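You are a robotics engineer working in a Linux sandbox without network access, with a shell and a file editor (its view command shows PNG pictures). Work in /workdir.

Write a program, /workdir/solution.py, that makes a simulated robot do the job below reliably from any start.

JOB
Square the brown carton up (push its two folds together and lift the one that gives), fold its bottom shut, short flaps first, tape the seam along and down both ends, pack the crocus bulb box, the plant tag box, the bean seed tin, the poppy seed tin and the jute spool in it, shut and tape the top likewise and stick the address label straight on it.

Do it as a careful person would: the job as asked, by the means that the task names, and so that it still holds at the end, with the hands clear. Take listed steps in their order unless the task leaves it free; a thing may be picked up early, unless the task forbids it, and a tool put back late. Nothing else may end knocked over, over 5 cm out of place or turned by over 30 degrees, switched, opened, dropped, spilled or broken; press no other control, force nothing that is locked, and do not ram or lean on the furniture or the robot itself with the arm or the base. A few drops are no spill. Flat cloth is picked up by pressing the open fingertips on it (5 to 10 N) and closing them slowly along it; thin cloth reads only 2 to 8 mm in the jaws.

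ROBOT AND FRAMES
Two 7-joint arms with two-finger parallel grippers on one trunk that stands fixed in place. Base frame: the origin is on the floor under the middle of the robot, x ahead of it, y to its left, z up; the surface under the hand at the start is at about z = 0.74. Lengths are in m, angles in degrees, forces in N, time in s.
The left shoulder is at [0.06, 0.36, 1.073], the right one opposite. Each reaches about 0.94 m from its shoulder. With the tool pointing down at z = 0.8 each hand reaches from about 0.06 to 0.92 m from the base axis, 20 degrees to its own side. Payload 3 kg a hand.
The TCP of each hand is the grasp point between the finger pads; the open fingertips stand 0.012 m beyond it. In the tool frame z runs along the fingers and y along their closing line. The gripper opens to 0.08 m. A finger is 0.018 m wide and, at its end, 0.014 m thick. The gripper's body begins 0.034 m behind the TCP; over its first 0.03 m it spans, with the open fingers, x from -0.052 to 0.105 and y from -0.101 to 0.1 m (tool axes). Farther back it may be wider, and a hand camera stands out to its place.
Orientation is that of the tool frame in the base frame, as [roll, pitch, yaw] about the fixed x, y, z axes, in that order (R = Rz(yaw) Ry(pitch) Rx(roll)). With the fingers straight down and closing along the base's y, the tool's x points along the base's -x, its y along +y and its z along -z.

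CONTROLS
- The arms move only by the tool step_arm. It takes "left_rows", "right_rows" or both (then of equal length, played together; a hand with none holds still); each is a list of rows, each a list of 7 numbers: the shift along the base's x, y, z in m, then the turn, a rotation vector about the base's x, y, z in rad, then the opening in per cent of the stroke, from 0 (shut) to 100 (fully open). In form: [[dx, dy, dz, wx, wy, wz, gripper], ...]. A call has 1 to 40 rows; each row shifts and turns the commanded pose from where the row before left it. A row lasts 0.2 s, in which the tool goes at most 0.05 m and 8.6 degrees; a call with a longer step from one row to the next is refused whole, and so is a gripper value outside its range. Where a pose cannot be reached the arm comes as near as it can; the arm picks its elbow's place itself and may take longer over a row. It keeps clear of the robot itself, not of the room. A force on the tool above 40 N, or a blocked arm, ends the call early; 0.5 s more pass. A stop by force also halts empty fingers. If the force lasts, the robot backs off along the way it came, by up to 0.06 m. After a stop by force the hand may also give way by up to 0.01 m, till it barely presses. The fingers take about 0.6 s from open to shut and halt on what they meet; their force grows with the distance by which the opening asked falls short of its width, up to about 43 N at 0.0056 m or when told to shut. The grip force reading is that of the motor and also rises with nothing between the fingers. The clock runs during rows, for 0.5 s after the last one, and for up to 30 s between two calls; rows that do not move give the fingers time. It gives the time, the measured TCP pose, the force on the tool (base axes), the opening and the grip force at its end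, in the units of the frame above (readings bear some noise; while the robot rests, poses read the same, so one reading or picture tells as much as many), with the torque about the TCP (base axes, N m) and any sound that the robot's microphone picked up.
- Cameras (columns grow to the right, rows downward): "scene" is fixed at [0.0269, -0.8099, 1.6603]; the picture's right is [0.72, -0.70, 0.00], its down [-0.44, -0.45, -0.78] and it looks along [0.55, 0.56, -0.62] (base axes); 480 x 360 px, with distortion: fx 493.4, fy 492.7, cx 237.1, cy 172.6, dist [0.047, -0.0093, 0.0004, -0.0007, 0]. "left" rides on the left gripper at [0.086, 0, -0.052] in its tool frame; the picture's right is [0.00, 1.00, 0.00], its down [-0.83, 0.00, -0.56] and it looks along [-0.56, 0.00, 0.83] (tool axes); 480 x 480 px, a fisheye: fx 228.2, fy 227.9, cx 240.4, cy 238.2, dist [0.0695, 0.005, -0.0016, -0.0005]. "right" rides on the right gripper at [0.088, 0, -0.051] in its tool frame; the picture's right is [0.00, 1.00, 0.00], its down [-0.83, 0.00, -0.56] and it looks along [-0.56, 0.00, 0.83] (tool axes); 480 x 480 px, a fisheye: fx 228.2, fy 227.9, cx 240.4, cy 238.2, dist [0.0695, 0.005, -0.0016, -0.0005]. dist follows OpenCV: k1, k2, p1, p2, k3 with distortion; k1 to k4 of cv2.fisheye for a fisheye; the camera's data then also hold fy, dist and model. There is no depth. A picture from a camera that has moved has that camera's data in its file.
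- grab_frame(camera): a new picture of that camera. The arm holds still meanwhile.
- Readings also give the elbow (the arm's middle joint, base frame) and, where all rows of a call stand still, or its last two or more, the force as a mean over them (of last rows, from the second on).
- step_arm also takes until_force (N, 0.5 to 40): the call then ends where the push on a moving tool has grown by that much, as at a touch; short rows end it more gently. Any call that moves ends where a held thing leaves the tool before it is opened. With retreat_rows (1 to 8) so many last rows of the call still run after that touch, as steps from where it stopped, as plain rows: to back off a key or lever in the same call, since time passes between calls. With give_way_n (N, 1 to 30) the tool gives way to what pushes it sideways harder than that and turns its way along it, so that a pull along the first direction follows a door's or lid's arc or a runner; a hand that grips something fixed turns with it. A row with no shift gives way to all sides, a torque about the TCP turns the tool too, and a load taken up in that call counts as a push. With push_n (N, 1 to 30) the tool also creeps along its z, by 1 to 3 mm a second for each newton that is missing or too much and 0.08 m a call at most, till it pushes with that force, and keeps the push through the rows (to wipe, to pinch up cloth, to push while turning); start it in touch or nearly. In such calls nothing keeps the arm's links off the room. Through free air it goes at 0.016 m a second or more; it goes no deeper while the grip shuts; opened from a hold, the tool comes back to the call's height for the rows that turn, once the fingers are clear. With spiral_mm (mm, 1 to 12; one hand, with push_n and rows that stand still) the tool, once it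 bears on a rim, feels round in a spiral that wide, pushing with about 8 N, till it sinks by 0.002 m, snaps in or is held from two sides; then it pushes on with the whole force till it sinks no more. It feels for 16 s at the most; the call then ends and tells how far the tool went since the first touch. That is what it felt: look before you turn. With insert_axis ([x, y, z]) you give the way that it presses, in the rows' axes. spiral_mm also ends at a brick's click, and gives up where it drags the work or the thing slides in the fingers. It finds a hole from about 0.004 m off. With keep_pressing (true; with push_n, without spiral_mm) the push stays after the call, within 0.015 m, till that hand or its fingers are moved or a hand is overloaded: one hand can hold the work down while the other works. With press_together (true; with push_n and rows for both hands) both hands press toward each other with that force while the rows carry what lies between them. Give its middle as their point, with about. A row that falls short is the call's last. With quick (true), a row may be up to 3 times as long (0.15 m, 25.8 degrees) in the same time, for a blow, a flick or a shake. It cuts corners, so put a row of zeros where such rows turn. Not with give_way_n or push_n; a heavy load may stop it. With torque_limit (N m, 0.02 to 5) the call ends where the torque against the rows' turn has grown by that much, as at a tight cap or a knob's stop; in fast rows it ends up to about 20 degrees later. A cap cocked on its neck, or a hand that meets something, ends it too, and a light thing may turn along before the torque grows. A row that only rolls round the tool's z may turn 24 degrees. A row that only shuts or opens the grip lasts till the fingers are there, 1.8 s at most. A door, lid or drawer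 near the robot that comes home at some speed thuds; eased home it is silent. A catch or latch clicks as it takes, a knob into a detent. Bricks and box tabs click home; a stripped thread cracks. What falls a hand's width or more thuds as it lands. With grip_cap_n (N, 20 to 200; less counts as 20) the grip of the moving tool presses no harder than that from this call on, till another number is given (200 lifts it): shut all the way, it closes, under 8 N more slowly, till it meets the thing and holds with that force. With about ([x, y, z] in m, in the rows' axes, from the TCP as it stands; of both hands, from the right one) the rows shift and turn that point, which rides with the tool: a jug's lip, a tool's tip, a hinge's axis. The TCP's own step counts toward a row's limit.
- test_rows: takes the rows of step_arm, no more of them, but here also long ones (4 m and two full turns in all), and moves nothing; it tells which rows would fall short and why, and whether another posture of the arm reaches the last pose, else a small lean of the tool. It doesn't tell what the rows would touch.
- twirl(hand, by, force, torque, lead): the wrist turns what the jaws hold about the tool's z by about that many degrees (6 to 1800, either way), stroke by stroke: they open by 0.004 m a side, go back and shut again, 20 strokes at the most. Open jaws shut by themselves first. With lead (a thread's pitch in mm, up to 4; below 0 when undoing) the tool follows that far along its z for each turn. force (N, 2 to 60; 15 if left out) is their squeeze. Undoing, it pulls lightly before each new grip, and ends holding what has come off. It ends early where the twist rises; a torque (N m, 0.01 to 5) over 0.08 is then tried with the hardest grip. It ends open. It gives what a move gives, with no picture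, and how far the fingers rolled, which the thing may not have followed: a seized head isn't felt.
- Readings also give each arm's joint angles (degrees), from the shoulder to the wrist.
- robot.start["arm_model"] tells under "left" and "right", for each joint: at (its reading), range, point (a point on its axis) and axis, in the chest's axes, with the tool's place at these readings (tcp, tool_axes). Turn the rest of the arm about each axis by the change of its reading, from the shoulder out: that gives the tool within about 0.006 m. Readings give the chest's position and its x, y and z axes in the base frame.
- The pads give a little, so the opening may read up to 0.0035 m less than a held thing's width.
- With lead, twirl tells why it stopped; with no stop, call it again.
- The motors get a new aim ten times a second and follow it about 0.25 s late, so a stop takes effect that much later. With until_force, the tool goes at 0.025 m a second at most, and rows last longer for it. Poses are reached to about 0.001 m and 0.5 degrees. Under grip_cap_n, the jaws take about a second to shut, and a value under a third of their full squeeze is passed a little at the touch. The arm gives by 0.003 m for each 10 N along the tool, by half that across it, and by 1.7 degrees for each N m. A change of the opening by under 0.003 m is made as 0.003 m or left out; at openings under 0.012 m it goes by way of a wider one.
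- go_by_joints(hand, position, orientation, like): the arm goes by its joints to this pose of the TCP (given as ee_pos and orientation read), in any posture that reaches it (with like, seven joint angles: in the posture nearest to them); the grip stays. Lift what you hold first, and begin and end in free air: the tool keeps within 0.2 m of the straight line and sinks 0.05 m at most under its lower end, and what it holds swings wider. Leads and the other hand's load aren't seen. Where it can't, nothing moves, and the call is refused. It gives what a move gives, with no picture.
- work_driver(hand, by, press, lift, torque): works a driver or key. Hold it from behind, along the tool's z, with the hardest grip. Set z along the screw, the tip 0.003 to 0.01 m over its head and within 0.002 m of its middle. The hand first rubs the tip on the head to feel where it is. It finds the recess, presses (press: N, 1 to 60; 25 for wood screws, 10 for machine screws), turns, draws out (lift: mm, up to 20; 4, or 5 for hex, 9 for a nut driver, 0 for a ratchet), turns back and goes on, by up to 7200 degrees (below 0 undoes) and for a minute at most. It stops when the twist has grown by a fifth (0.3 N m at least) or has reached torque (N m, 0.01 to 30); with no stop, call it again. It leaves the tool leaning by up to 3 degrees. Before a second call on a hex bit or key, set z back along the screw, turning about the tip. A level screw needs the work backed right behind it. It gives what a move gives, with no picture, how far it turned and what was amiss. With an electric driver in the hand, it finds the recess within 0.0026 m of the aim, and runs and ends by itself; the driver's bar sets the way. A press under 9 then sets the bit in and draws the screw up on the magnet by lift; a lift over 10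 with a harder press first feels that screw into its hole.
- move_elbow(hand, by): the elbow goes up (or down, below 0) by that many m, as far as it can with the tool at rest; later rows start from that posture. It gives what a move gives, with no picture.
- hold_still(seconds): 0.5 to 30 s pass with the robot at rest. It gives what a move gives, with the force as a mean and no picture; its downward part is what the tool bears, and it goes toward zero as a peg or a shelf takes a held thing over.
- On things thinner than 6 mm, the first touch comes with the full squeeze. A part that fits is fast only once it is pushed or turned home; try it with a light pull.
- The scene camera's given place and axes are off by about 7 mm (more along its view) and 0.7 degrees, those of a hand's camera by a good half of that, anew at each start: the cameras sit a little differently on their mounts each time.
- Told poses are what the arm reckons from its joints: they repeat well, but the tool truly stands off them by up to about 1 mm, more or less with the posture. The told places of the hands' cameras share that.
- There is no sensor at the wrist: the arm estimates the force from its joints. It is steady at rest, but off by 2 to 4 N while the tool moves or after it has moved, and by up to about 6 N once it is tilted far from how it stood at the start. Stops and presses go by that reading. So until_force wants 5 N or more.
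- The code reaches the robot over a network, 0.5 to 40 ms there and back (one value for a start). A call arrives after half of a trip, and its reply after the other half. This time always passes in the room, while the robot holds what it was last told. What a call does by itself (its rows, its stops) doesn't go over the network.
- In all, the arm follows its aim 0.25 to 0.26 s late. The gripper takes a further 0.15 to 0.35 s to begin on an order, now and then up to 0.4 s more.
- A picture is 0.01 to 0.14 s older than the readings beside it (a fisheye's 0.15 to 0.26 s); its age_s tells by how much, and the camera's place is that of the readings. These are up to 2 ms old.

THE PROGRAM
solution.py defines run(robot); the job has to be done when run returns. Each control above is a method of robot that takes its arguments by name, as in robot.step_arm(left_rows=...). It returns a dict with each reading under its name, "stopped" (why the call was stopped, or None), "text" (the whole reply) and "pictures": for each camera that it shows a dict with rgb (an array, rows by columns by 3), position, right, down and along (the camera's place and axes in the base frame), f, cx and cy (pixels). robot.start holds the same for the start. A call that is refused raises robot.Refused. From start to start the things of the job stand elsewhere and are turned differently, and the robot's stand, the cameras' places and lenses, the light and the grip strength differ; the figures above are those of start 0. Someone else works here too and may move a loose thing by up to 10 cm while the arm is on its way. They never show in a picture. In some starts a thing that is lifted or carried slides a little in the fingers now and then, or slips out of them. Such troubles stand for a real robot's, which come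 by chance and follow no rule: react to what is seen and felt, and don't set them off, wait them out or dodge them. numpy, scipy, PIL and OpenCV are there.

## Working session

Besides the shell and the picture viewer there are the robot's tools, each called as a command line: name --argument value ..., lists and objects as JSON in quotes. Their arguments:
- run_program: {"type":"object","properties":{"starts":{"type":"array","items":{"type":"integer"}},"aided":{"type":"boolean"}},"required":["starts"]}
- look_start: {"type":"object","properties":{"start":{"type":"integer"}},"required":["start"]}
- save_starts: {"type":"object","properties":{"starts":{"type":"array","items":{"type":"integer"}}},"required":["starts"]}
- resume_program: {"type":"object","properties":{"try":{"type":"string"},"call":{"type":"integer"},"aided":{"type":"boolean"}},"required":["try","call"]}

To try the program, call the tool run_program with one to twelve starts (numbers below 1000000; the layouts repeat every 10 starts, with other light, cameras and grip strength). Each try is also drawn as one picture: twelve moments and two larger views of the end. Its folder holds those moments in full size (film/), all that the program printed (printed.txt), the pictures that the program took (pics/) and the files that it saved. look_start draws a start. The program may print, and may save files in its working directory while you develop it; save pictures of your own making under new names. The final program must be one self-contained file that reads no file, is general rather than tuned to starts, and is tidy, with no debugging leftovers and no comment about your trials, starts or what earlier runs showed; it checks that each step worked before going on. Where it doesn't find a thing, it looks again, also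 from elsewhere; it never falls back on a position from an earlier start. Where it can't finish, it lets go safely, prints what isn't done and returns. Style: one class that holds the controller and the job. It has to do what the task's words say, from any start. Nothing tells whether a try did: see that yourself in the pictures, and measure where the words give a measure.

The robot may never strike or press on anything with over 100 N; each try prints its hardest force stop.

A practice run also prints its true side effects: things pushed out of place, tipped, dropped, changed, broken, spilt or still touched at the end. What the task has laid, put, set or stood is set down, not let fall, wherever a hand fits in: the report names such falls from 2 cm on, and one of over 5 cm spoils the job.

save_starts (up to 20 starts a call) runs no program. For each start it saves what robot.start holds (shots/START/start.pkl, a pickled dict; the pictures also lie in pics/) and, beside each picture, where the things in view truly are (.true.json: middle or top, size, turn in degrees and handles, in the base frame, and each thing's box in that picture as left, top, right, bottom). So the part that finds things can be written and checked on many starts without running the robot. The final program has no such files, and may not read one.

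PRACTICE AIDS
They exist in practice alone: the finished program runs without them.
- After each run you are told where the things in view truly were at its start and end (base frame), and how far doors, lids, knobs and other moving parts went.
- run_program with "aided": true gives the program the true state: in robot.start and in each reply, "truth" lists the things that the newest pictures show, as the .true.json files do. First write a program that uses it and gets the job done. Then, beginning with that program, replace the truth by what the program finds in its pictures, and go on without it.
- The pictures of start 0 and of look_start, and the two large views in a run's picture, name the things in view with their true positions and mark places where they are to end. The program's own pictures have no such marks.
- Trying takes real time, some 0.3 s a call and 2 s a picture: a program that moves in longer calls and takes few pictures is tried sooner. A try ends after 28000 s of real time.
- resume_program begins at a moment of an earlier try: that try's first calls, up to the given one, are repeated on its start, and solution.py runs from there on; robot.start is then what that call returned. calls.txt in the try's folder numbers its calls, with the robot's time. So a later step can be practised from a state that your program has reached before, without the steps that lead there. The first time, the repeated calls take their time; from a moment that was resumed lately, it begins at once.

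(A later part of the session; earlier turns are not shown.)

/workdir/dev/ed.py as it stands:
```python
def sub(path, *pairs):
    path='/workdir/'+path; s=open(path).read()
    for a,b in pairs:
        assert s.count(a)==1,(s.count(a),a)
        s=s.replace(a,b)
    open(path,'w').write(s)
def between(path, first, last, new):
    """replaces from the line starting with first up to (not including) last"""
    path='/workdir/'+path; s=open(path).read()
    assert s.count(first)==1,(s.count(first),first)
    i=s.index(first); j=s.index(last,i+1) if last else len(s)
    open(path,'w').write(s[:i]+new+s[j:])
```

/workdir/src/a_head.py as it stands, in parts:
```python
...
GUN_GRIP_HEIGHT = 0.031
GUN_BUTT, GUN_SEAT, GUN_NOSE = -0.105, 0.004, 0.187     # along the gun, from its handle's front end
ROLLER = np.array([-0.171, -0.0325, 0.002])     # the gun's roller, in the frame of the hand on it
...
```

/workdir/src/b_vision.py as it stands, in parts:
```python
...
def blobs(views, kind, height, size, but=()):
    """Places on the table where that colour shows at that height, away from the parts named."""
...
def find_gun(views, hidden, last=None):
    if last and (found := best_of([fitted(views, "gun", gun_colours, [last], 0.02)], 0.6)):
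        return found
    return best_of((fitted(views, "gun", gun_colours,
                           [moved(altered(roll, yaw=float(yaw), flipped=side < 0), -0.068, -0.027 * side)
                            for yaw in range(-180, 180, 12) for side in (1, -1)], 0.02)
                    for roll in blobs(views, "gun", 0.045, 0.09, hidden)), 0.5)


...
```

```bash
cd /workdir; sed -n 400,780p src/e_job.py; cat dev/exp.py dev/mk.py dev/conf.py
```

```text
    def tip_upright(self):
        goal = self.quarter_turn((-0.085, 0.155), (0.155 - LONG / 2 - CARD, 0.085 + (WALL + CARD) / 2),
                                 60, 0.010)
        self.see_carton(altered(goal, stance=UPRIGHT))

    # ---------------------------------------------------------------- packing

    def spread_long_flaps(self):
        """Bends the long top flaps right down, so that they stay out of the hand's way."""
        carton = self.carton
        first = max(carton.left, carton.right)

        def at(angle, gap=0.0):
            return {hand: self.push_pose(carton, hand, angle, 0.058, 20, 70, gap, face=-1) for hand in SIDE}

        self.hop(shifted(at(first, 0.009), UP * 0.04), 0.26)
        self.move(at(first, 0.009), speed=0.01)
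        self.move(*map(at, [*steps(first, -138, 10), *steps(-138, -50, 12)]), speed=0.012)
        self.see_carton(altered(carton, left=-71.0, right=-71.0))

    def shift_carton(self, goal):
        """Moves the open carton over the table by its two short flaps."""
        carton = self.carton

        def holding(at, lift=0.0, opening=0):
            left = axes(at)[2]
            return shifted({hand: self.pinch_pose(at, name, left * SIDE[hand], 0.055, 0, opening)
                            for hand, name in ((LEFT, "near"), (RIGHT, "far"))}, UP * lift)

        self.hop(holding(carton, 0.05, 35), 0.26)
        self.approach(holding(carton, 0, 35))
        self.take("short flap", 0.0015, 0.006, LEFT, RIGHT)
        self.move(*(holding(blend(carton, goal, share), 0.003) for share in [0, *steps(0, 1, 0.25)]),
                  holding(goal), speed=0.012, turning=3)
        self.grip(35, LEFT, RIGHT)
        self.move(holding(goal, 0.05, 35), speed=0.02)
        self.see_carton(goal)

    @staticmethod
    def grasps(good, awkward, dearest):
        """Ways to take a good from above, each with its cost, its pose, and the good's corners in
        the frame of the hand that has it. Awkward ones only serve to fetch it nearer."""
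        tilts = (0, 12, -12) + (24, -24, 36, -36, 48, -48) * awkward
        rolls = (0,) + (10, -10, 20, -20) * awkward
        if good.axis == 2:
            ways = [(spin, 0, good.size[1]) for spin in range(0, 360, 12)]
        elif good.axis == 0:
            ways, tilts, rolls = [(good.yaw + half, 0, good.size[1]) for half in (0, 180)], (-22, -14), (0,)
        else:
            ways = [(good.yaw + quarter * 90, askew, good.size[1 - quarter % 2])
                    for quarter in range(4) for askew in (0, 14, -14) + (28, -28, 42, -42) * awkward]
        top = axes(good)[0] + UP * (good.size[2] / 2 + 0.003 if good.axis == 0 else good.size[2] - 0.003)
        corners = good_parts(good)[0]
        for (spin, askew, width), tilt, roll in itertools.product(ways, tilts, rolls):
            needed = (width + 2 * HALF_FINGER * abs(sind(askew))) / cosd(askew) + abs(roll) * 0.0004
            cost = abs(tilt) / 8 + abs(askew) / 5 + abs(roll) / 4 + 3 * (width > 0.06) + 0.3 * (1 - cosd(spin))
            if needed < STROKE - 0.008 and cost < dearest:
                square, turn = (about(UP, spin + off) @ DOWN @ about(ACROSS, tilt) @ about(AHEAD, roll)
                                for off in (0, askew))
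                place = top - 0.006 * turn[:, 2] * (1, 1, 0) - UP * abs(tilt) * 0.00006
                yield cost, (place, turn, min(100, (needed + 0.024) / STROKE * 100)), (corners - place) @ square

    @staticmethod
    def crossing(hand, good):
        """The cost of reaching over to the other arm's side."""
        return 10 * max(0, -SIDE[hand] * (good.y + 0.05) - 0.05)

    def free_grasps(self, carton, good, hands, margin, awkward, dearest):
        """The grasps that a hand reaches and that are clear of all else, the easiest first."""
        hits = relief(self.surroundings(but=good.name) + carton_parts(carton), margin)
        plans = [SimpleNamespace(good=good, hand=hand, taking=pose, corners=corners, spot=None,
                                 cost=cost + self.crossing(hand, good))
                 for cost, pose, corners in self.grasps(good, awkward, dearest) for hand in hands]
        for plan in sorted(plans, key=lambda plan: plan.cost):
            place, turn, _ = plan.taking
            if all(in_reach(plan.hand, place + UP * lift, turn) for lift in (0, 0.2)):
                points = hand_points(plan.taking)
                overhang = points[:, 0] - 0.3 * (points[:, 2] - TABLE)
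                if (max(overhang) < max(0.89, good.x + 0.045) and not hits(points)
                        and not hits(forearm_points(plan.hand, plan.taking))):
                    yield plan

    def free_spots(self, good, hand):
        """The tins, being low, go to the ends, where the short flaps dip in when they are folded.
        The boxes are stacked on one side, and the spool goes to the other."""
        if good.name.endswith("tin"):
            return [spot for spot in ("near", "far") if not self.spots[spot]]
        stacks = [spot for spot in SIDE if self.spots[spot]
                  and good.axis is None and self.spots[spot][0].axis is None]
        return stacks or sorted((spot for spot in SIDE if not self.spots[spot]), key=hand.__ne__)

    def delivery(self, carton, hand, spot, corners):
        """The lowest pose in which a hand can hold a good over its spot in the carton."""
        foot, along, left = axes(carton)
        out = {"near": -along, "far": along, "left": left, "right": -left}[spot]
        under = 2 * CARD + sum(good.size[2] for good in self.spots[spot])
        if spot in ("near", "far"):
            turn, room, farthest, lowest = leaning(-out, 10, -out), LONG / 2, 0.059, 0.072
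        elif spot == hand:
            turn, room, farthest, lowest = leaning(-out, 14, out), WIDE / 2, 0.036, 0.059
        else:
            turn, room, farthest, lowest = leaning(-out, 3, -out), WIDE / 2, 0.042, 0.068
        points = corners @ turn.T
        return (foot + out * min(farthest, room - 0.008 - max(points @ out))
                + UP * max(lowest, under + 0.002 - min(points[:, 2])), turn, 0)

    def plan_delivery(self, carton, good, hands, margin, dearest=np.inf):
        """The easiest way to pack a good with the carton standing there, or None."""
        if good.axis == 0:
            return None
        for plan in self.free_grasps(carton, good, hands, margin, False, dearest):
            for spot in self.free_spots(good, plan.hand):
                place, turn, _ = laying = self.delivery(carton, plan.hand, spot, plan.corners)
                if all(in_reach(plan.hand, place + UP * lift, turn) for lift in (0, 0.17)):
                    return altered(plan, laying=laying, spot=spot)
        return None

    @staticmethod
    def setting_down(good, taking):
        """The good as it will stand, and the hand's pose for that. A tin or spool that lies on
        its side is tipped so far that it settles on its end."""
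        place, turn, opening = taking
        if good.axis != 0:
            return good, taking
        foot, tip = axes(good)[0], about(turn[:, 1], 62)
        lowest = ((good_parts(good)[0] - foot) @ tip.T)[:, 2].min()
        middle = tip @ (UP * good.size[2] / 2) * (1, 1, 0)
        return (altered(good, size=GOODS[good.name], axis=2),
                (foot + tip @ (place - foot) - middle - UP * lowest, tip @ turn, opening))

    def plan_fetching(self, carton, good, hands, margin, dearest=np.inf):
        """A way to set a good down beside the carton's lane, where it is easy to pack from."""
        others = self.surroundings(but=good.name) + carton_parts(carton)
        hits, crowds = relief(others, 0.012), relief(others, 0.035)
        rests = [altered(good, x=x, y=y, yaw=good.yaw + spin) for spin in (0, 30, -30, 60, -60)
                 for x in np.arange(self.table_edge + 0.06, 0.78, 0.03)
                 for y in np.arange(-0.62, 0.42, 0.03) if abs(y - self.place.y) > LANE + 0.07]
        rests = [rest for rest in rests if not crowds(good_parts(rest)[0])]
        for plan in itertools.islice(self.free_grasps(carton, good, hands, margin, True, dearest), 8):
            standing, (place, turn, opening) = self.setting_down(good, plan.taking)
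            for rest in sorted(rests, key=lambda rest: np.hypot(rest.x - good.x, rest.y - good.y)
                               + self.crossing(plan.hand, rest) + abs(rest.yaw - good.yaw) / 1000):
                spin = about(UP, rest.yaw - good.yaw)
                laying = (axes(rest)[0] + spin @ (place - axes(good)[0]), spin @ turn, opening)
                if (all(in_reach(plan.hand, laying[0] + UP * lift, laying[1]) for lift in (0, 0.2))
                        and not hits(hand_points(laying)) and not hits(forearm_points(plan.hand, laying))):
                    stood = altered(standing, x=rest.x, y=rest.y, yaw=rest.yaw)
                    if self.plan_delivery(self.open_carton(), stood, SIDE, 0.016, 2):
                        return altered(plan, laying=(*laying[:2], 0), rest=stood)
                    rests.remove(rest)
        return None

    def plan_clearing(self):
        """A way to set aside a good that the carton would stand on or in front of, or None."""
        plans = (self.plan_fetching(self.carton, good, SIDE, margin) for margin in (0.012, 0.004)
                 for good in self.goods.values() if abs(good.y - self.place.y) < LANE)
        return next(filter(None, plans), None)

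    def open_carton(self):
        """The carton as it stands when packing begins."""
        return SimpleNamespace(**vars(self.place), shear=90.0, stance=UPRIGHT, taped=True,
                               near=0.0, far=0.0, left=-65.0, right=-65.0)

    def plan_packing(self):
        """Where the carton has to stand for the next move of a good, and that move."""
        carton, home = self.carton, self.open_carton()
        hits = relief(self.surroundings(), 0.008)
        stands = [altered(carton, x=home.x, y=home.y + aside, yaw=home.yaw)
                  for aside in (0, 0.04, -0.05, 0.09, -0.1, 0.14, -0.15, 0.2, 0.25)]
        stands = [carton] + [stand for stand in stands if not any(
            hits(self.footprint(blend(carton, stand, share), (-0.115, -0.08), (0.115, 0.08)))
            for share in (0.4, 0.7, 1))]
        goods = sorted(self.goods.values(), key=lambda good: -good.size[0] * good.size[1])
        awkward = [good for good in goods if not self.plan_delivery(home, good, SIDE, 0.012)]
        for (margin, dearest), stand in itertools.product(((0.012, 7), (0.012, 30), (0.004, 30), (0, 30)), stands):
            for planner, choice in ((self.plan_delivery, goods), (self.plan_fetching, awkward)):
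                for good in choice:
                    plan = planner(stand, good, SIDE, margin, dearest)
                    if plan:
                        return stand, planner, plan
        raise RuntimeError("no hand can get at the " + " or the ".join(self.goods))

    def move_good(self, planner, plan):
        """Takes a close look at a good, plans its move anew, and carries it out."""
        hand, name = plan.hand, plan.good.name
        other = LEFT if hand == RIGHT else RIGHT
        self.hop({**self.parked(other, plan.taking, plan.laying),
                  **self.raised({hand: (*plan.taking[:2], 100)}, 0.245)}, 0.245)
        hidden = carton_parts(self.carton) + gun_parts(self.gun)
        self.goods[name] = self.see_near(name, hand, lambda views: find_good(views, name, hidden, plan.good))
        plan = (planner(self.carton, self.goods[name], [hand], 0.008)
                or planner(self.carton, self.goods[name], [hand], 0.0))
        if not plan:
            return
        self.hop(shifted({hand: plan.taking}, UP * 0.05, 100), 0.245)
        good = fitted(self.look(hand), name, good_parts, [plan.good], 0.012)
        if good.match < 0.35 or apart(good, plan.good) > 0.01:
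            return
        shift = axes(good)[0] - axes(plan.good)[0]
        self.move(shifted({hand: plan.taking}, shift + UP * 0.04), speed=0.004)
        self.approach(shifted({hand: plan.taking}, shift))
        self.take(name, 0.018, 0.078, hand, force=20)
        self.loads[hand] = plan.taking
        self.put_down(hand, plan.laying)
        if plan.spot:
            views = self.see_carton(self.carton)
            if find_good(views, name, hidden) or not find_packed(views, name, self.carton):
                raise RuntimeError(f"the {name} is not in the carton")
            self.spots[plan.spot].append(self.goods.pop(name))
        else:
            self.goods[name] = plan.rest

    def clear_lane(self):
        self.move_good(self.plan_fetching, self.plan_clearing())

    def pack_one(self):
        stand, planner, plan = self.plan_packing()
        if stand is self.carton:
            self.move_good(planner, plan)
        else:
            self.shift_carton(stand)

    # ---------------------------------------------------------------- labelling

    def on_label(self, back, lift, pitch, opening):
        foot, along, left = axes(self.label)
        point = foot - along * (LABEL_LONG / 2 - 0.016 + back) + UP * (LABEL_HEIGHT + lift)
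        return {RIGHT: tips_at(point, leaning(-along, 90 - pitch, -left), opening)}

    def room_for_label(self):
        """How far the carton has to go to the left for the wrist to come down at the label."""
        poses = [self.on_label(back, 0, 36, 32)[RIGHT] for back in (0, 0.04)]
        points = np.vstack([hand_points(pose) for pose in poses]
                           + [forearm_points(RIGHT, pose) for pose in poses])
        return min(np.arange(0, 0.21, 0.02), key=lambda aside: relief(
            carton_parts(altered(self.carton, y=self.carton.y + aside)), 0.004)(points))

    def push_aside(self):
        """Pushes the shut carton to the left with the open fingers."""
        carton, aside = self.carton, self.room_for_label() + 0.015
        _, along, left = axes(carton)
        point = carton_top(carton) - left * (WIDE / 2 + CARD) - UP * 0.03
        pushing = {RIGHT: tips_on(point, -left, pointing(-UP, -left), 100)}
        self.hop({**self.parked(LEFT, pushing[RIGHT]), **shifted(pushing, -left * 0.015)}, 0.2)
        way = unit(left + ACROSS)
        self.move(shifted(pushing, way * aside), speed=0.01)
        self.move(shifted(pushing, way * (aside - 0.015)), speed=0.01)
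        x, y, _ = axes(carton)[0] + way * aside
        self.see_carton(altered(carton, x=x, y=y))

    def take_label(self):
        """Pinches the end of the label that stands out from its feeder, and peels it off."""
        pinching = self.on_label
        self.hop({**self.parked(LEFT), **pinching(0.07, 0.15, 60, 100)}, 0.25)
        self.label = self.see_near("label", RIGHT, lambda views: find_label(views, self.label))
        self.travel(pinching(0.04, 0.04, 42, 32), pinching(0.035, 0, 36, 32), speed=0.02)
        self.move(pinching(0, 0, 36, 32), speed=0.008)
        self.move(pinching(0, 0.007, 36, 14), speed=0.003)
        self.move(pinching(0, 0.013, 36, 0), pinching(0, 0.013, 36, 0), speed=0.003, grip_cap_n=200)
        self.move(pinching(-0.01, 0.06, 36, 0), speed=0.006)
        self.move(pinching(-0.01, 0.14, 40, 0), speed=0.012)

    def stick_label(self):
        """Lays the label along the seam, far edge first, and pins it while the finger comes free."""
        carton = self.carton
        _, along, left = axes(carton)
        top = carton_top(carton)

        def laying(slope, lift=0.0, back=0.0, opening=0):
            point = (top + along * (LABEL_LONG / 2 - 0.005 - back) + UP * (0.001 + lift)
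                     + 0.076 * (UP * sind(slope) - along * cosd(slope)) + 0.022 * unit(UP - along))
            return {RIGHT: tips_at(point, leaning(-along, 45, -left), opening)}

        aside = about(UP, -10) @ left
        pinning = {LEFT: tips_on(top + along * 0.036 + left * 0.015 - UP * 0.006, UP,
                                 leaning(aside, 42, aside), 0)}
        self.take_label()
        self.travel(laying(55, 0.06), speed=0.025)
        self.move(laying(55), speed=0.01)
        self.move(*map(laying, steps(55, 0, 9)), speed=0.007)
        self.travel(shifted(pinning, left * 0.08 + UP * 0.08), shifted(pinning, UP * 0.025))
        self.move(pinning, speed=0.006)
        self.move(laying(0, 0.003, 0, 12))
        self.move(laying(0, 0.003, 0.03, 12), laying(0, 0.04, 0.05, 12), speed=0.004)
        self.let_go_aside(carton)
        self.see_carton(carton)

    def press_label(self):
        top, along = carton_top(self.carton), axes(self.carton)[1]
        for opening, ahead in itertools.product((8, 55), (0.0, 0.04, -0.04)):
            touching = {RIGHT: tips_at(top + along * ahead, pointing(-UP, -along), opening)}
            self.hop({**self.parked(LEFT), **shifted(touching, UP * 0.008)}, top[2] - TABLE + 0.035, 0.025)
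            self.move(shifted(touching, -UP * 0.004), speed=0.002, until_force=12)
        self.label_pressed = True
        self.see_carton(self.carton)

    # ---------------------------------------------------------------- the job

    def turn_for_folding(self):
        self.shift_carton(altered(self.carton, **{**vars(self.place), "yaw": FOLDING_YAW}))

    def next_step(self):
        """The step that the carton's present state calls for, or None when the job is done."""
        carton = self.carton
        if not carton:
            return self.survey
        if carton.stance == LYING and carton.shear < 10 and self.plan_clearing():
            return self.clear_lane
        if carton.stance == LYING:
            return self.open_tube if carton.shear < 45 else self.stand_up
        if self.gun_astray():
            return self.tidy_gun
        if carton.stance == ON_END:
            return self.tip_upright
        if self.seams == 2:
            if self.label_angle is None:
                return self.push_aside if self.room_for_label() else self.stick_label
            return None if self.label_pressed else self.press_label
        if self.seams == 1 and not carton.taped:
            return self.tip_on_end
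        if self.seams == 1 and self.goods:
            return self.spread_long_flaps if max(carton.left, carton.right) > -50 else self.pack_one
        if min(carton.near, carton.far) < 75:
            if abs(carton.yaw - FOLDING_YAW) > 10 or abs(carton.shear - 90) > 6:
                return self.turn_for_folding if self.seams else self.square_tube
            return self.fold_short_flaps
        least = min(carton.left, carton.right)
        if least < 28:
            return self.raise_long_flaps if least < -20 else self.fold_long_flaps
        return self.tape_seam if least < 80 else self.check_seam

    def let_go(self):
        for hand in (RIGHT, LEFT):
            self.withdraw(hand)

    def recover(self):
        """After a mishap: frees the hands, and finds out how everything stands."""
        self.let_go()
        if self.carton:
            views = self.see_carton(self.carton, doubted=True)
            self.see_things(views + self.look_out(LOOKOUTS[0]), self.carton, self.goods)

    def undone(self):
        tasks = [("folding and taping the bottom", self.seams > 0),
                 *((f"packing the {name}", self.seams > 0 and name not in self.goods) for name in GOODS),
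                 ("shutting and taping the top", self.seams > 1),
                 ("sticking the label on straight",
                  self.label_pressed and self.label_angle is not None and abs(self.label_angle) < 8),
                 ("putting the tape gun back", not self.gun_astray())]
        return [task for task, done in tasks if not done]

    def work(self):
        """Takes step after step till the job is done, or till one has been tried too often."""
        tries, mishap = Counter(), None
        while step := self.recover if mishap else self.next_step():
            stage = (step.__name__, self.seams, len(self.goods))
            tries[stage] += 1
            if tries[stage] > 7:
                break
            try:
                step()
                mishap = None
            except Exception as error:
                mishap = error
                print(f"{step.__name__.replace('_', ' ')}: {mishap}")
        if step:
            with contextlib.suppress(RuntimeError, self.robot.Refused):
                self.let_go()
        if undone := self.undone():
            print("Not done: " + "; ".join(undone))


def run(robot):
    Packer(robot).work()

def _work(s):
    for h in SIDE: s.correct_aim(h)
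    s.gun_home = s.gun
    import builtins
    real = s.see_gun
    # first turn it the wrong way up, by pretending that it is
    s.travel(s.parked(LEFT))
    s.reach_for_gun(GUN_BUTT, 180 * (s.gun.yaw < 15), 22); spin = 180 * (s.gun.yaw < 15); last = 180 - spin
    s.take('h', 0.018, 0.027, RIGHT, force=20); home = altered(s.gun, yaw=10.0, x=0.72, y=-0.58)
    s.move(*(s.on_gun(s.gun, GUN_BUTT, 0, spin, 22, slope) for slope in steps(0, 70, 7)), speed=0.015); s.robot.grab_frame(camera='scene')
    s.hop(shifted(s.on_gun(home, GUN_BUTT, 0, last, 50, 77), UP * 0.02), 0.42, 0.025); s.robot.grab_frame(camera='scene')
    s.move(*(s.on_gun(home, GUN_BUTT, 0, last, slope * 0.65, slope) for slope in steps(77, 7, 7)), speed=0.012); s.robot.grab_frame(camera='scene')
    s.move(s.on_gun(home, GUN_BUTT, 0, last), speed=0.004, until_force=14)
    s.grip(45, RIGHT); s.hop(s.raised(s.on_gun(home, 0, 100, last), 0.24), 0.1)
    s.see_gun(altered(home, flipped=True))
    for i in range(3):
        if s.gun_astray(): s.tidy_gun()
Aided.work = _work
"""mk.py [final | RUN CALL]: builds solution.py"""
import sys, glob, base64, os
os.chdir('/workdir')
src = ''.join(open(f).read() for f in sorted(glob.glob('src/*.py')))
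if sys.argv[1:] != ['final']:
    state, call = None, 0
    if len(sys.argv) > 2:
        call = int(sys.argv[2]); state = base64.b64encode(open(glob.glob('runs/%s*/state_%03d.pkl' % (sys.argv[1], call))[0], 'rb').read())
    src += '\nRESUME, RESUME_CALL = %r, %d\n' % (state, call) + open('dev/conf.py').read() + open('dev/aid.py').read()
    if os.environ.get('EXP'): src += open('dev/exp.py').read()
open('solution.py', 'w').write(src)
compile(src, 'solution.py', 'exec')
STEPS = 'survey open_tube stand_up square_tube fold_short_flaps fold_long_flaps tape_seam tip_on_end tip_upright spread_long_flaps raise_long_flaps pack_one stick_label turn_for_folding clear_lane push_aside check_seam press_label tidy_gun recover'.split()
def PATCH(p):
    pass
```

```bash
cd /workdir; sed -i 's/GUN_BUTT, GUN_SEAT, GUN_NOSE = -0.105,/GUN_BUTT, GUN_SEAT, GUN_NOSE = -0.093,/' src/a_head.py; EXP=1 python3 dev/mk.py 076_start20 92; cat dev/aid.py; cat dev/b.sh dev/last.sh
```

```text
# ======================================================================= development hooks
import builtins, pickle, base64, sys, traceback, time, json
np.set_printoptions(precision=4, suppress=True, linewidth=200)
_print = builtins.print
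def log(*a):
    with open('log.txt', 'a') as f: _print(*a, file=f)
def print(*a):
    _print(*a); log('PRINT', *a)
def short(t):
    if t is None: return 'None'
    return ' '.join('%s=%s' % (k, ('%.4f' % v if k in 'xy' else '%.1f' % v) if isinstance(v, float) else v) for k, v in vars(t).items() if k not in ('size',))

class Spy:
    def __init__(s, robot, n):
        s.r = robot; s.start = robot.start; s.Refused = robot.Refused; s.n = n; s.T = {}; s.fresh = {}; s.pics = {}
        s.note(robot.start)
    def note(s, o):
        for e in o.get('truth') or []:
            k = e['name'].replace('brown carton ', ''); s.T[k] = e; s.fresh[k] = e
    def __getattr__(s, name):
        f = getattr(s.r, name)
        def call(**k):
            o = f(**k); s.n += 1
            st = [x.name for x in traceback.extract_stack()[:-1] if x.name not in ('move', 'travel', 'hop', 'grip', 'wait', 'unwind', '<listcomp>', 'call')]
            fr = [x for x in traceback.extract_stack()[:-1] if x.name not in ('move', 'travel', 'hop', 'grip', 'wait', 'unwind', '<listcomp>', 'call')][-1]
            if name == 'grab_frame':
                s.note(o); s.pics.update(o['pictures']); return o
            s.fresh = {}
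            extra = [l for l in o['text'].split('\n') if l and not any(l.startswith(x) for x in ('time', 'left_', 'right_', 'chest', 'left joints', 'right joints', 'stops so far'))]
            hs = [h for h in SIDE if h + '_rows' in k or k.get('hand') == h]
            log('  %d %s:%d t%.0f' % (s.n, fr.name, fr.lineno, o['time']), ' | '.join('%s %s F%s w%.1f/%.0f j%s' % (h[0], np.round(np.array(o[h + '_ee_pos']) * 1000).astype(int).tolist(), np.round(o[h + '_contact_force']).astype(int).tolist(), o[h + '_grip_width'] * 1000, o[h + '_finger_force'], [round(x) for x in o[h + '_joint angles']]) for h in hs).replace(', ', ','), '!! %s' % extra if extra else '')
            return o
        return call

def truth_carton(F, guess):
    wall = dict(right='front', left='back', far='left' if guess.taped else 'right', near='right' if guess.taped else 'left')
    end = 'top' if guess.taped else 'bottom'
    c = altered(guess)
    for n in FLAPS:
        e = F.get('%s %s flap' % (wall[n], end))
        if e: setattr(c, n, float(e['now']))
    sh = [F[k]['now'] for k in ('left wall', 'right wall') if k in F] + [180 - F[k]['now'] for k in ('back wall',) if k in F]
    if sh: c.shear = float(180 - sh[0] if c.taped else sh[0])
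    obs = []
    for i, n in enumerate(hinges(c)):
        for j, k in enumerate(('brown carton' if wall[n] == 'front' else wall[n] + ' wall', '%s %s flap' % (wall[n], end))):
            if k in F: obs.append((3 * i + j, np.array(F[k]['centre'])))
    if len(obs) < 2: return None, None
    def res(v):
        P = carton_parts(altered(c, x=v[0], y=v[1], yaw=v[2]))
        return np.concatenate([P[i].mean(0) - p for i, p in obs])
    r = least_squares(res, [c.x, c.y, c.yaw], x_scale=[0.01, 0.01, 5])
    return altered(c, x=float(r.x[0]), y=float(r.x[1]), yaw=float(r.x[2])), np.abs(r.fun).max()

def truth_gun(e):
    h = e['handles'][0]; a = float(e['yaw'])
    return SimpleNamespace(x=h[0] + 0.062 * cosd(a), y=h[1] + 0.062 * sind(a), yaw=a)
def truth_label(e):
    return SimpleNamespace(x=e['centre'][0], y=e['centre'][1], yaw=float(wrap(e['yaw'] + 90, 180)))

def diff(c, t, keys=('x', 'y', 'yaw')):
    if t is None: return 'no truth'
    return 'err ' + ','.join('%.0f' % ((getattr(c, k) - getattr(t, k)) * 1000 if k in 'xy' else wrap(getattr(c, k) - getattr(t, k), 180)) for k in keys)
def brief(c):
    return '(%.3f,%.3f,%.0f)' % (c.x, c.y, c.yaw) + (' %s%s sh%.0f f%s' % (c.stance[:2], 'T' * c.taped, c.shear, [round(getattr(c, k)) for k in FLAPS]) if hasattr(c, 'shear') else '') + ' m%.2f' % getattr(c, 'match', 0)
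P = None
def spied(name, report):
    f = globals()[name]
    def g(*a, **k):
        t0 = time.process_time(); r = f(*a, **k)
        try: line = report(r, *a, **k)
        except Exception as e: line = 'report failed %r' % e
        if line: log('SEE', P.robot.n, name[5:] if name.startswith('find') else name, line, '%.0fs' % (time.process_time() - t0))
        return r
    globals()[name] = g
def rep_carton(r, views, guess=None, doubted=False):
    if not r: return 'NONE'
    t, e = truth_carton(P.robot.fresh, r)
    return brief(r) + ' ' + diff(r, t, ('x', 'y', 'yaw', 'shear', *FLAPS)) + (' RES %.3f' % e if e and e > 0.006 else '') + ' DOUBT' * doubted
def rep_thing(key, conv):
    def rep(r, views, *a, **k):
        n = key or a[0]; e = P.robot.fresh.get(n)
        if not r: return n + ' NONE' + (' truth %s tilt %.0f' % (np.round(e['centre'], 3), e['tilt']) if e else '')
        return '%s %s %s%s' % (n[:6] * (not key), brief(r), diff(r, e and conv(e), ('x', 'y', 'yaw')[:2 + (getattr(r, 'axis', 0) != 2)]), ' TILT %.0f' % e['tilt'] if e and e['tilt'] > 20 else '') + ' FLIPPED' * getattr(r, 'flipped', 0) + ' ODD' * (not key and r.size != GOODS[n])
    return rep
spied('find_carton', rep_carton); spied('find_blank', rep_carton)
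spied('calibration', lambda r, *a: rep_carton(r[1], None) + ' %s' % [np.round(m * np.repeat([1000, 57.3], 3), 1).tolist() for m in r[0].values()])
spied('find_good', rep_thing(None, lambda e: SimpleNamespace(x=e['centre'][0], y=e['centre'][1], yaw=e['yaw'])))
spied('find_gun', rep_thing('green tape gun', truth_gun)); spied('find_feeder', rep_thing('address label', truth_label))
spied('fitted', lambda r, views, kind, model, guesses, slack, *a: slack == 0.012 and len(views) == 1 and '%s m%.2f d%.0f' % (kind[:6], r.match, 1000 * apart(r, guesses[0])))
for _n in ('find_packed', 'find_table_edge', 'alike', 'tape_shares', 'label_on_carton'): spied(_n, lambda r, *a: str(np.round(r, 3) if r is not None and not hasattr(r, 'spot') else r and r.spot))

class Aided(Packer):
    def look(s, *hands):
        views = Packer.look(s, *hands); st = traceback.extract_stack()
        kind = next(x.name for x in st[::-1] if x.name in STEPS + ['see_carton', 'see_tape', 'see_near', 'look_out', 'reach_for_gun', 'run'])
        for v in views:
            pic = s.robot.pics[v.hand]
            with open('see_%03d_%s_%s.pkl' % (s.robot.n, kind, v.hand), 'wb') as f:
                pickle.dump(dict(hand=v.hand, mount=s.mounts[v.hand], pic={**pic, 'rgb': cv2.imencode('.png', np.ascontiguousarray(pic['rgb']))[1].tobytes()}, fresh=s.robot.fresh, carton=s.carton), f)
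        return views
    def recover(s):
        s.robot.grab_frame(camera='scene'); Packer.recover(s)
    def move_good(s, planner, plan):
        log('GOOD', plan.good.name, plan.hand, plan.spot, round(plan.cost)); Packer.move_good(s, planner, plan)

def checkpointed(name):
    f = getattr(Aided, name)
    def g(s, *a, **k):
        if not getattr(s, '_depth', 0):
            state = {k: v for k, v in vars(s).items() if k not in ('robot', 'reply')}
            with open('state_%03d.pkl' % s.robot.n, 'wb') as fh: pickle.dump(state, fh)
            log('STEP', name, 'call', s.robot.n)
        s._depth = getattr(s, '_depth', 0) + 1
        try: return f(s, *a, **k)
        except Exception as e:
            if s._depth == 1: log('MISHAP', str(e)[:90], [(x.name, x.lineno) for x in traceback.extract_tb(e.__traceback__) if x.name not in ('g', 'move', 'travel', 'hop')])
            raise
        finally: s._depth -= 1
    g.__name__ = name; g.__doc__ = f.__doc__
    setattr(Aided, name, g)
for _n in STEPS: checkpointed(_n)

def run(robot):
    global P
    P = p = Aided(Spy(robot, RESUME_CALL))
    if RESUME: vars(p).update(pickle.loads(base64.b64decode(RESUME)))
    if RESUME: PATCH(p)
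    try: p.work()
    except BaseException as e:
        log('EXC', ''.join(traceback.format_exception(e)[-4:]))
        for c in ('scene', 'left', 'right'): p.robot.grab_frame(camera=c)
    log('END', p.robot.n)
#!/bin/bash
# b.sh RUN: digest of a batch
for r in /workdir/runs/${1}_*; do echo "== $(basename $r) $(grep -c ^STEP $r/log.txt) steps; last: $(grep ^STEP $r/log.txt | tail -1); $(tail -1 $r/log.txt | cut -c1-100)"; grep -E '^(MISHAP|EXC|PRINT Not)|NONE|RES |TILT|FLIPPED|ODD|Error|failed' $r/log.txt | cut -c1-${W:-150} | head -${N:-6}; done
#!/bin/bash
# last.sh [first call] [last call]: compact log of the newest run
R=/workdir/runs/${RUN:-$(ls /workdir/runs | tail -1)}
awk -v a=${1:-0} -v b=${2:-9999} '/^  [0-9]/{n=$1} n>=a && n<=b' $R/log.txt | sed 's/ j\[[^]]*\]//g; s/  */ /g' | cut -c1-${W:-140}
```

resume_program --try "076_start20" --call 92 --aided true

```text
start 20: the program ran to its end; ended at 325 s after 33 calls; force stops 0; side effects: none; picture: runs/085_start20/film.png
truly, at the start (base frame, m): brown carton middle [0.654, -0.068, 0.742], turned -94.0 degrees; crocus bulb box middle [0.714, 0.325, 0.76], turned -13.0 degrees; brown carton inside top [0.61, -0.065, 0.818], turned -94.0 degrees; plant tag box middle [0.835, 0.181, 0.752], turned -32.0 degrees; bean seed tin middle [0.621, 0.165, 0.756], turned -88.0 degrees; poppy seed tin middle [0.894, 0.074, 0.754], turned -84.0 degrees; jute spool middle [0.742, 0.123, 0.76], turned 45.0 degrees; address label middle [0.91, -0.312, 0.815], turned -73.0 degrees; brown carton back wall middle [0.643, -0.218, 0.751], turned to 178.0 degrees (shut 90.0, open 0.0); brown carton back bottom flap middle [0.554, -0.211, 0.751], turned to 0.0 degrees (shut 90.0, open 0.0);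 brown carton right wall middle [0.64, -0.253, 0.744], turned to 2.0 degrees (shut 90.0, open 0.0); brown carton right bottom flap middle [0.555, -0.246, 0.744], turned to -0.0 degrees (shut 90.0, open 0.0); brown carton back top flap middle [0.731, -0.224, 0.751], turned to 0.0 degrees (shut 90.0, open 0.0); brown carton right top flap middle [0.725, -0.259, 0.744], turned to -0.0 degrees (shut 90.0, open 0.0); brown carton front bottom flap middle [0.565, -0.062, 0.742], turned to 0.0 degrees (shut 90.0, open 0.0); brown carton left wall middle [0.657, -0.033, 0.748], turned to 2.0 degrees (shut 90.0, open 0.0)
truly, at the end (base frame, m): brown carton middle [0.614, -0.214, 0.866], turned -16.0 degrees; crocus bulb box middle [0.714, 0.325, 0.76], turned -13.0 degrees; plant tag box middle [0.835, 0.181, 0.752], turned -32.0 degrees; bean seed tin middle [0.621, 0.165, 0.756], turned -88.0 degrees; poppy seed tin middle [0.894, 0.074, 0.754], turned -84.0 degrees; jute spool middle [0.742, 0.123, 0.76], turned 45.0 degrees; address label middle [0.91, -0.312, 0.815], turned -73.0 degrees; green tape gun middle [0.75, -0.532, 0.769], turned 14.0 degrees; brown carton back bottom flap middle [0.654, -0.098, 0.94], turned to 53.1 degrees (shut 90.0, open 0.0); brown carton back wall middle [0.662, -0.068, 0.866], turned to 92.5 degrees (shut 90.0, open 0.0); brown carton left bottom flap middle [0.567, -0.123, 0.912], turned to 91.7 degrees (shut 90.0, open 0.0); brown carton front bottom flap middle [0.623, -0.185, 0.94], turned to 53.1 degrees (shut 90.0, open 0.0); label feeder middle [0.935, -0.305, 0.777], turned -73.0 degrees; brown carton left wall middle [0.531, -0.111, 0.866], turned to 87.5 degrees (shut 90.0, open 0.0); brown carton right bottom flap middle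 [0.71, -0.16, 0.914], turned to 88.8 degrees (shut 90.0, open 0.0); brown carton right wall middle [0.746, -0.172, 0.866], turned to 87.5 degrees (shut 90.0, open 0.0)
truly, parts that move: brown carton back wall turns from 90 (shut) to 0 (open) degrees: 178 at the start, 92.5 to 178 on the way, 92.5 at the end; brown carton back bottom flap turns from 90 (shut) to 0 (open) degrees: 0 at the start, 0 to 53.1 on the way, 53.1 at the end; brown carton right wall turns from 90 (shut) to 0 (open) degrees: 2 at the start, 2 to 87.5 on the way, 87.5 at the end; brown carton right bottom flap turns from 90 (shut) to 0 (open) degrees: -0 at the start, -0 to 88.8 on the way, 88.8 at the end; brown carton back top flap turns from 90 (shut) to 0 (open) degrees: 0 at the start, 0 to 0.7 on the way, 0.7 at the end; brown carton right top flap turns from 90 (shut) to 0 (open) degrees: -0 at the start, -0 to 0.1 on the way, 0.1 at the end; brown carton front bottom flap turns from 90 (shut) to 0 (open) degrees: 0 at the start, 0 to 53.1 on the way, 53.1 at the end; brown carton left wall turns from 90 (shut) to 0 (open) degrees: 2 at the start, 2 to 87.5 on the way, 87.5 at the end
```

```bash
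cd /workdir; dev/last.sh | grep -v '^ [0-9]* \(move\|travel\)' | tail -50
```

```text
 93 _work:1884 t245 l [640,220,1060] F[0,0,-1] w79.8/0 
 94 reach_for_gun:1204 t248 r [710,-555,939] F[2,-2,1] w79.7/0 
SEE 95 gun (0.709,-0.554,24) m0.77 err 1,1,0 0s
 96 reach_for_gun:1207 t250 r [708,-554,830] F[1,0,0] w79.7/0 
SEE 97 fitted gun m0.90 d1 0s
 98 reach_for_gun:1212 t251 r [623,-592,811] F[0,1,0] w55.7/0 
 99 approach:790 t253 r [624,-592,771] F[1,0,1] w55.7/0 
 100 take:795 t255 r [624,-592,771] F[1,-2,2] w22.1/21 
 101 _work:1887 t262 r [792,-518,1034] F[0,0,-4] w22.1/21 
 103 _work:1888 t270 r [842,-559,1065] F[2,1,-4] w22.1/21 
 105 _work:1889 t277 r [631,-597,805] F[0,-1,-2] w22.1/21 
 107 _work:1890 t280 r [629,-597,772] F[2,-1,0] w22.1/21 
 108 _work:1891 t281 r [629,-597,772] F[2,-2,0] w36.0/0 
 109 _work:1891 t283 r [721,-581,980] F[0,1,-1] w79.7/0 
SEE 110 gun (0.730,-0.577,10) m0.54 err -2,-2,0 TILT 174 FLIPPED 0s
STEP tidy_gun call 110
 111 tidy_gun:1237 t285 l [640,220,1060] F[-1,0,1] w79.8/0 
 112 reach_for_gun:1204 t291 r [730,-577,940] F[0,1,2] w79.7/0 
SEE 113 gun (0.733,-0.574,10) m0.65 err 3,-1,-0 TILT 175 FLIPPED 0s
 114 reach_for_gun:1207 t292 r [733,-573,831] F[1,0,2] w79.7/0 
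SEE 115 fitted gun m0.48 d3 0s
 116 reach_for_gun:1212 t294 r [641,-590,811] F[3,-1,0] w55.7/0 
 117 approach:790 t296 r [641,-590,771] F[0,0,1] w55.7/0 
 118 take:795 t297 r [641,-589,771] F[1,0,1] w22.1/21 
 119 tidy_gun:1241 t304 r [822,-558,1034] F[1,0,-3] w22.1/21 
 120 tidy_gun:1242 t312 r [829,-523,1064] F[0,-1,-3] w22.1/21 
 121 tidy_gun:1243 t320 r [621,-578,806] F[0,1,0] w22.1/20 
 122 tidy_gun:1244 t322 r [620,-580,772] F[1,0,0] w22.1/21 
 123 tidy_gun:1245 t323 r [620,-580,772] F[2,-2,0] w36.0/0 
 124 tidy_gun:1246 t325 r [709,-555,981] F[1,-2,1] w79.5/0 
SEE 125 gun (0.723,-0.558,14) m0.89 err -0,-2,0 0s
END 125
```

```bash
cd /workdir/dev; python3 - <<'E'
from ed import *
sub('../src/b_vision.py', ('for roll in blobs(views, "gun", 0.045, 0.09, hidden)), 0.5)', 'for roll in blobs(views, "gun", 0.045, 0.09, hidden)), 0.42)'))
E
cd ..; python3 dev/mk.py
```

```text
Traceback (most recent call last):
  File "<stdin>", line 2, in <module>
  File "/workdir/dev/ed.py", line 2, in sub
    path='/workdir/'+path; s=open(path).read()
                             ~~~~^^^^^^
FileNotFoundError: [Errno 2] No such file or directory: '/workdir/../src/b_vision.py'
```

run_program --starts '[30,31,32,33,34,35,36,37,38,39]' --aided true

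```text
start 30: the program ran to its end; ended at 974 s after 424 calls; force stops 0; side effects: none; picture: runs/086_start30/film.png
truly, at the start (base frame, m): brown carton middle [0.654, -0.068, 0.742], turned -94.0 degrees; crocus bulb box middle [0.714, 0.325, 0.76], turned -13.0 degrees; brown carton inside top [0.61, -0.065, 0.818], turned -94.0 degrees; plant tag box middle [0.835, 0.181, 0.752], turned -32.0 degrees; bean seed tin middle [0.621, 0.165, 0.756], turned -88.0 degrees; poppy seed tin middle [0.894, 0.074, 0.754], turned -84.0 degrees; jute spool middle [0.742, 0.123, 0.76], turned 45.0 degrees; address label middle [0.91, -0.312, 0.815], turned -73.0 degrees; brown carton back bottom flap middle [0.554, -0.211, 0.751], turned to 0.0 degrees (shut 90.0, open 0.0); brown carton back wall middle [0.643, -0.218, 0.751], turned to 178.0 degrees (shut 90.0, open 0.0); brown carton back top flap middle [0.731, -0.224, 0.751], turned to 0.0 degrees (shut 90.0, open 0.0); brown carton front bottom flap middle [0.565, -0.062, 0.742], turned to 0.0 degrees (shut 90.0, open 0.0); green tape gun middle [0.729, -0.527, 0.769], turned 24.0 degrees; brown carton left bottom flap middle [0.572, -0.027, 0.748], turned to 0.0 degrees (shut 90.0, open 0.0); brown carton left wall middle [0.657, -0.033, 0.748], turned to 2.0 degrees (shut 90.0, open 0.0); brown carton front top flap middle [0.743, -0.075, 0.742], turned to 0.0 degrees (shut 90.0, open 0.0)
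truly, at the end (base frame, m): brown carton middle [0.623, -0.216, 0.792], turned 164.0 degrees; address label middle [0.642, -0.14, 0.845], turned -106.0 degrees; brown carton front top flap middle [0.633, -0.179, 0.843], turned to 90.3 degrees (shut 90.0, open 0.0); brown carton back top flap middle [0.653, -0.105, 0.843], turned to 90.3 degrees (shut 90.0, open 0.0); brown carton right top flap middle [0.572, -0.122, 0.839], turned to 90.0 degrees (shut 90.0, open 0.0); brown carton left top flap middle [0.714, -0.162, 0.839], turned to 90.0 degrees (shut 90.0, open 0.0); brown carton back wall middle [0.663, -0.068, 0.792], turned to 90.7 degrees (shut 90.0, open 0.0); brown carton right wall middle [0.535, -0.112, 0.792], turned to 89.3 degrees (shut 90.0, open 0.0); brown carton left wall middle [0.751, -0.172, 0.792], turned to 89.3 degrees (shut 90.0, open 0.0); green tape gun middle [0.731, -0.525, 0.769], turned 24.0 degrees; label feeder middle [0.935, -0.305, 0.777], turned -73.0 degrees
truly, parts that move: brown carton back bottom flap turns from 90 (shut) to 0 (open) degrees: 0 at the start, -61.8 to 90.4 on the way, 90.1 at the end; brown carton back wall turns from 90 (shut) to 0 (open) degrees: 178 at the start, 46.4 to 178 on the way, 90.7 at the end; brown carton back top flap turns from 90 (shut) to 0 (open) degrees: 0 at the start, -72 to 90.3 on the way, 90.3 at the end; brown carton front bottom flap turns from 90 (shut) to 0 (open) degrees: 0 at the start, -61.5 to 90.4 on the way, 90 at the end; brown carton left bottom flap turns from 90 (shut) to 0 (open) degrees: 0 at the start, 0 to 150.4 on the way, 89.7 at the end; brown carton left wall turns from 90 (shut) to 0 (open) degrees: 2 at the start, 2 to 133.6 on the way, 89.3 at the end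; brown carton front top flap turns from 90 (shut) to 0 (open) degrees: 0 at the start, -75.8 to 90.3 on the way, 90.3 at the end; brown carton left top flap turns from 90 (shut) to 0 (open) degrees: 0 at the start, 0 to 146.1 on the way, 90 at the end
pack one: a move ended early (stopped in row 6 (left hand): the held thing left the tool; the commanded pose is now the measured one)

start 31: the program ran to its end; ended at 1062 s after 457 calls; force stops 0; side effects: none; picture: runs/086_start31/film.png
truly, at the start (base frame, m): brown carton middle [0.661, -0.138, 0.742], turned -93.0 degrees; crocus bulb box middle [0.569, 0.177, 0.76], turned 48.0 degrees; brown carton inside top [0.616, -0.136, 0.818], turned -93.0 degrees; plant tag box middle [0.695, 0.247, 0.752], turned 156.0 degrees; bean seed tin middle [0.57, 0.3, 0.756], turned 150.0 degrees; poppy seed tin middle [0.88, -0.035, 0.754], turned 147.0 degrees; jute spool middle [0.861, 0.175, 0.76], turned 19.0 degrees; address label middle [0.94, -0.28, 0.815], turned -90.0 degrees; brown carton back wall middle [0.653, -0.288, 0.751], turned to 178.0 degrees (shut 90.0, open 0.0); brown carton back bottom flap middle [0.565, -0.283, 0.751], turned to 0.0 degrees (shut 90.0, open 0.0); brown carton right wall middle [0.652, -0.323, 0.744], turned to 2.0 degrees (shut 90.0, open 0.0); brown carton right bottom flap middle [0.567, -0.319, 0.744], turned to -0.0 degrees (shut 90.0, open 0.0); brown carton back top flap middle [0.742, -0.292, 0.751], turned to 0.0 degrees (shut 90.0, open 0.0); brown carton right top flap middle [0.736, -0.327, 0.744], turned to -0.0 degrees (shut 90.0, open 0.0); brown carton front bottom flap middle [0.572, -0.134, 0.742], turned to 0.0 degrees (shut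 90.0, open 0.0); brown carton left wall middle [0.662, -0.103, 0.748], turned to 2.0 degrees (shut 90.0, open 0.0)
truly, at the end (base frame, m): brown carton middle [0.636, -0.141, 0.792], turned 164.0 degrees; address label middle [0.652, -0.068, 0.845], turned -108.0 degrees; brown carton back top flap middle [0.664, -0.029, 0.843], turned to 90.3 degrees (shut 90.0, open 0.0); brown carton front top flap middle [0.646, -0.104, 0.843], turned to 90.3 degrees (shut 90.0, open 0.0); brown carton right top flap middle [0.584, -0.046, 0.839], turned to 90.0 degrees (shut 90.0, open 0.0); brown carton left top flap middle [0.726, -0.087, 0.839], turned to 90.0 degrees (shut 90.0, open 0.0); brown carton back wall middle [0.674, 0.008, 0.792], turned to 91.2 degrees (shut 90.0, open 0.0); brown carton right wall middle [0.547, -0.037, 0.792], turned to 88.8 degrees (shut 90.0, open 0.0); brown carton left wall middle [0.763, -0.097, 0.792], turned to 88.8 degrees (shut 90.0, open 0.0); green tape gun middle [0.735, -0.483, 0.769], turned 5.0 degrees; label feeder middle [0.966, -0.28, 0.777], turned -90.0 degrees
truly, parts that move: brown carton back wall turns from 90 (shut) to 0 (open) degrees: 178 at the start, 46.4 to 178 on the way, 91.2 at the end; brown carton back bottom flap turns from 90 (shut) to 0 (open) degrees: 0 at the start, -62.2 to 90.4 on the way, 90 at the end; brown carton right wall turns from 90 (shut) to 0 (open) degrees: 2 at the start, 2 to 133.6 on the way, 88.8 at the end; brown carton right bottom flap turns from 90 (shut) to 0 (open) degrees: -0 at the start, -0 to 146.9 on the way, 89.7 at the end; brown carton back top flap turns from 90 (shut) to 0 (open) degrees: 0 at the start, -71.1 to 90.3 on the way, 90.3 at the end; brown carton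 right top flap turns from 90 (shut) to 0 (open) degrees: -0 at the start, -0 to 140.9 on the way, 90 at the end; brown carton front bottom flap turns from 90 (shut) to 0 (open) degrees: 0 at the start, -61.7 to 90.4 on the way, 90 at the end; brown carton left wall turns from 90 (shut) to 0 (open) degrees: 2 at the start, 2 to 133.6 on the way, 88.8 at the end
tape seam: a move ended early (stopped in row 30 (right hand): the held thing left the tool; the commanded pose is now the measured one)
tidy gun: a move ended early (stopped in row 7 (right hand): the held thing left the tool; the commanded pose is now the measured one)

start 32: the program ran to its end; ended at 2194 s after 1003 calls; force stops 0; side effects: none; picture: runs/086_start32/film.png
truly, at the start (base frame, m): brown carton middle [0.645, -0.111, 0.742], turned -72.0 degrees; crocus bulb box middle [0.615, 0.17, 0.76], turned 87.0 degrees; brown carton inside top [0.603, -0.124, 0.818], turned -72.0 degrees; plant tag box middle [0.596, 0.262, 0.752], turned -13.0 degrees; bean seed tin middle [0.651, 0.075, 0.756], turned -45.0 degrees; poppy seed tin middle [0.698, 0.336, 0.754], turned -123.0 degrees; jute spool middle [0.859, -0.169, 0.76], turned -98.0 degrees; address label middle [0.876, -0.299, 0.815], turned -107.0 degrees; brown carton back bottom flap middle [0.607, -0.281, 0.751], turned to 0.0 degrees (shut 90.0, open 0.0); brown carton front bottom flap middle [0.561, -0.138, 0.742], turned to 0.0 degrees (shut 90.0, open 0.0); brown carton left bottom flap middle [0.554, -0.103, 0.748], turned to 0.0 degrees (shut 90.0, open 0.0); brown carton right bottom flap middle [0.621, -0.313, 0.744], turned to -0.0 degrees (shut 90.0, open 0.0); brown carton back wall middle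 [0.691, -0.253, 0.751], turned to 178.0 degrees (shut 90.0, open 0.0); brown carton left wall middle [0.634, -0.077, 0.748], turned to 2.0 degrees (shut 90.0, open 0.0); brown carton right wall middle [0.702, -0.287, 0.744], turned to 2.0 degrees (shut 90.0, open 0.0); brown carton left top flap middle [0.715, -0.051, 0.748], turned to 0.0 degrees (shut 90.0, open 0.0)
truly, at the end (base frame, m): brown carton middle [0.642, -0.215, 0.792], turned 172.0 degrees; crocus bulb box middle [0.658, -0.105, 0.763], turned 82.0 degrees; plant tag box middle [0.658, -0.111, 0.795], turned -98.0 degrees; jute spool middle [0.645, -0.19, 0.763], turned -12.0 degrees; address label middle [0.876, -0.299, 0.815], turned -107.0 degrees; brown carton front top flap middle [0.645, -0.197, 0.876], turned to 29.1 degrees (shut 90.0, open 0.0); brown carton back top flap middle [0.659, -0.086, 0.873], turned to 37.6 degrees (shut 90.0, open 0.0); brown carton right top flap middle [0.579, -0.129, 0.842], turned to 86.4 degrees (shut 90.0, open 0.0); brown carton left top flap middle [0.725, -0.149, 0.84], turned to 88.7 degrees (shut 90.0, open 0.0); brown carton back wall middle [0.662, -0.063, 0.792], turned to 90.6 degrees (shut 90.0, open 0.0); brown carton left wall middle [0.763, -0.154, 0.792], turned to 89.4 degrees (shut 90.0, open 0.0); brown carton right wall middle [0.541, -0.124, 0.792], turned to 89.4 degrees (shut 90.0, open 0.0); brown carton back bottom flap middle [0.657, -0.101, 0.742], turned to 90.0 degrees (shut 90.0, open 0.0); brown carton right bottom flap middle [0.579, -0.129, 0.745], turned to 89.7 degrees (shut 90.0, open 0.0)
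truly, parts that move: brown carton back bottom flap turns from 90 (shut) to 0 (open) degrees: 0 at the start, -61.7 to 90.4 on the way, 90 at the end; brown carton front bottom flap turns from 90 (shut) to 0 (open) degrees: 0 at the start, -61.3 to 90.4 on the way, 90 at the end; brown carton left bottom flap turns from 90 (shut) to 0 (open) degrees: 0 at the start, 0 to 149.3 on the way, 89.7 at the end; brown carton right bottom flap turns from 90 (shut) to 0 (open) degrees: -0 at the start, -0.1 to 148.3 on the way, 89.7 at the end; brown carton back wall turns from 90 (shut) to 0 (open) degrees: 178 at the start, 45.9 to 178 on the way, 90.6 at the end; brown carton left wall turns from 90 (shut) to 0 (open) degrees: 2 at the start, 2 to 134.1 on the way, 89.4 at the end; brown carton right wall turns from 90 (shut) to 0 (open) degrees: 2 at the start, 2 to 134.1 on the way, 89.4 at the end; brown carton left top flap turns from 90 (shut) to 0 (open) degrees: 0 at the start, 0 to 146.2 on the way, 88.7 at the end
tape seam: a move ended early (stopped in row 4 (right hand): the held thing left the tool; the commanded pose is now the measured one)
pack one: a move ended early (stopped in row 3 (left hand): the held thing left the tool; the commanded pose is now the measured one)
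pack one: a move ended early (stopped in row 3 (left hand): the held thing left the tool; the commanded pose is now the measured one)
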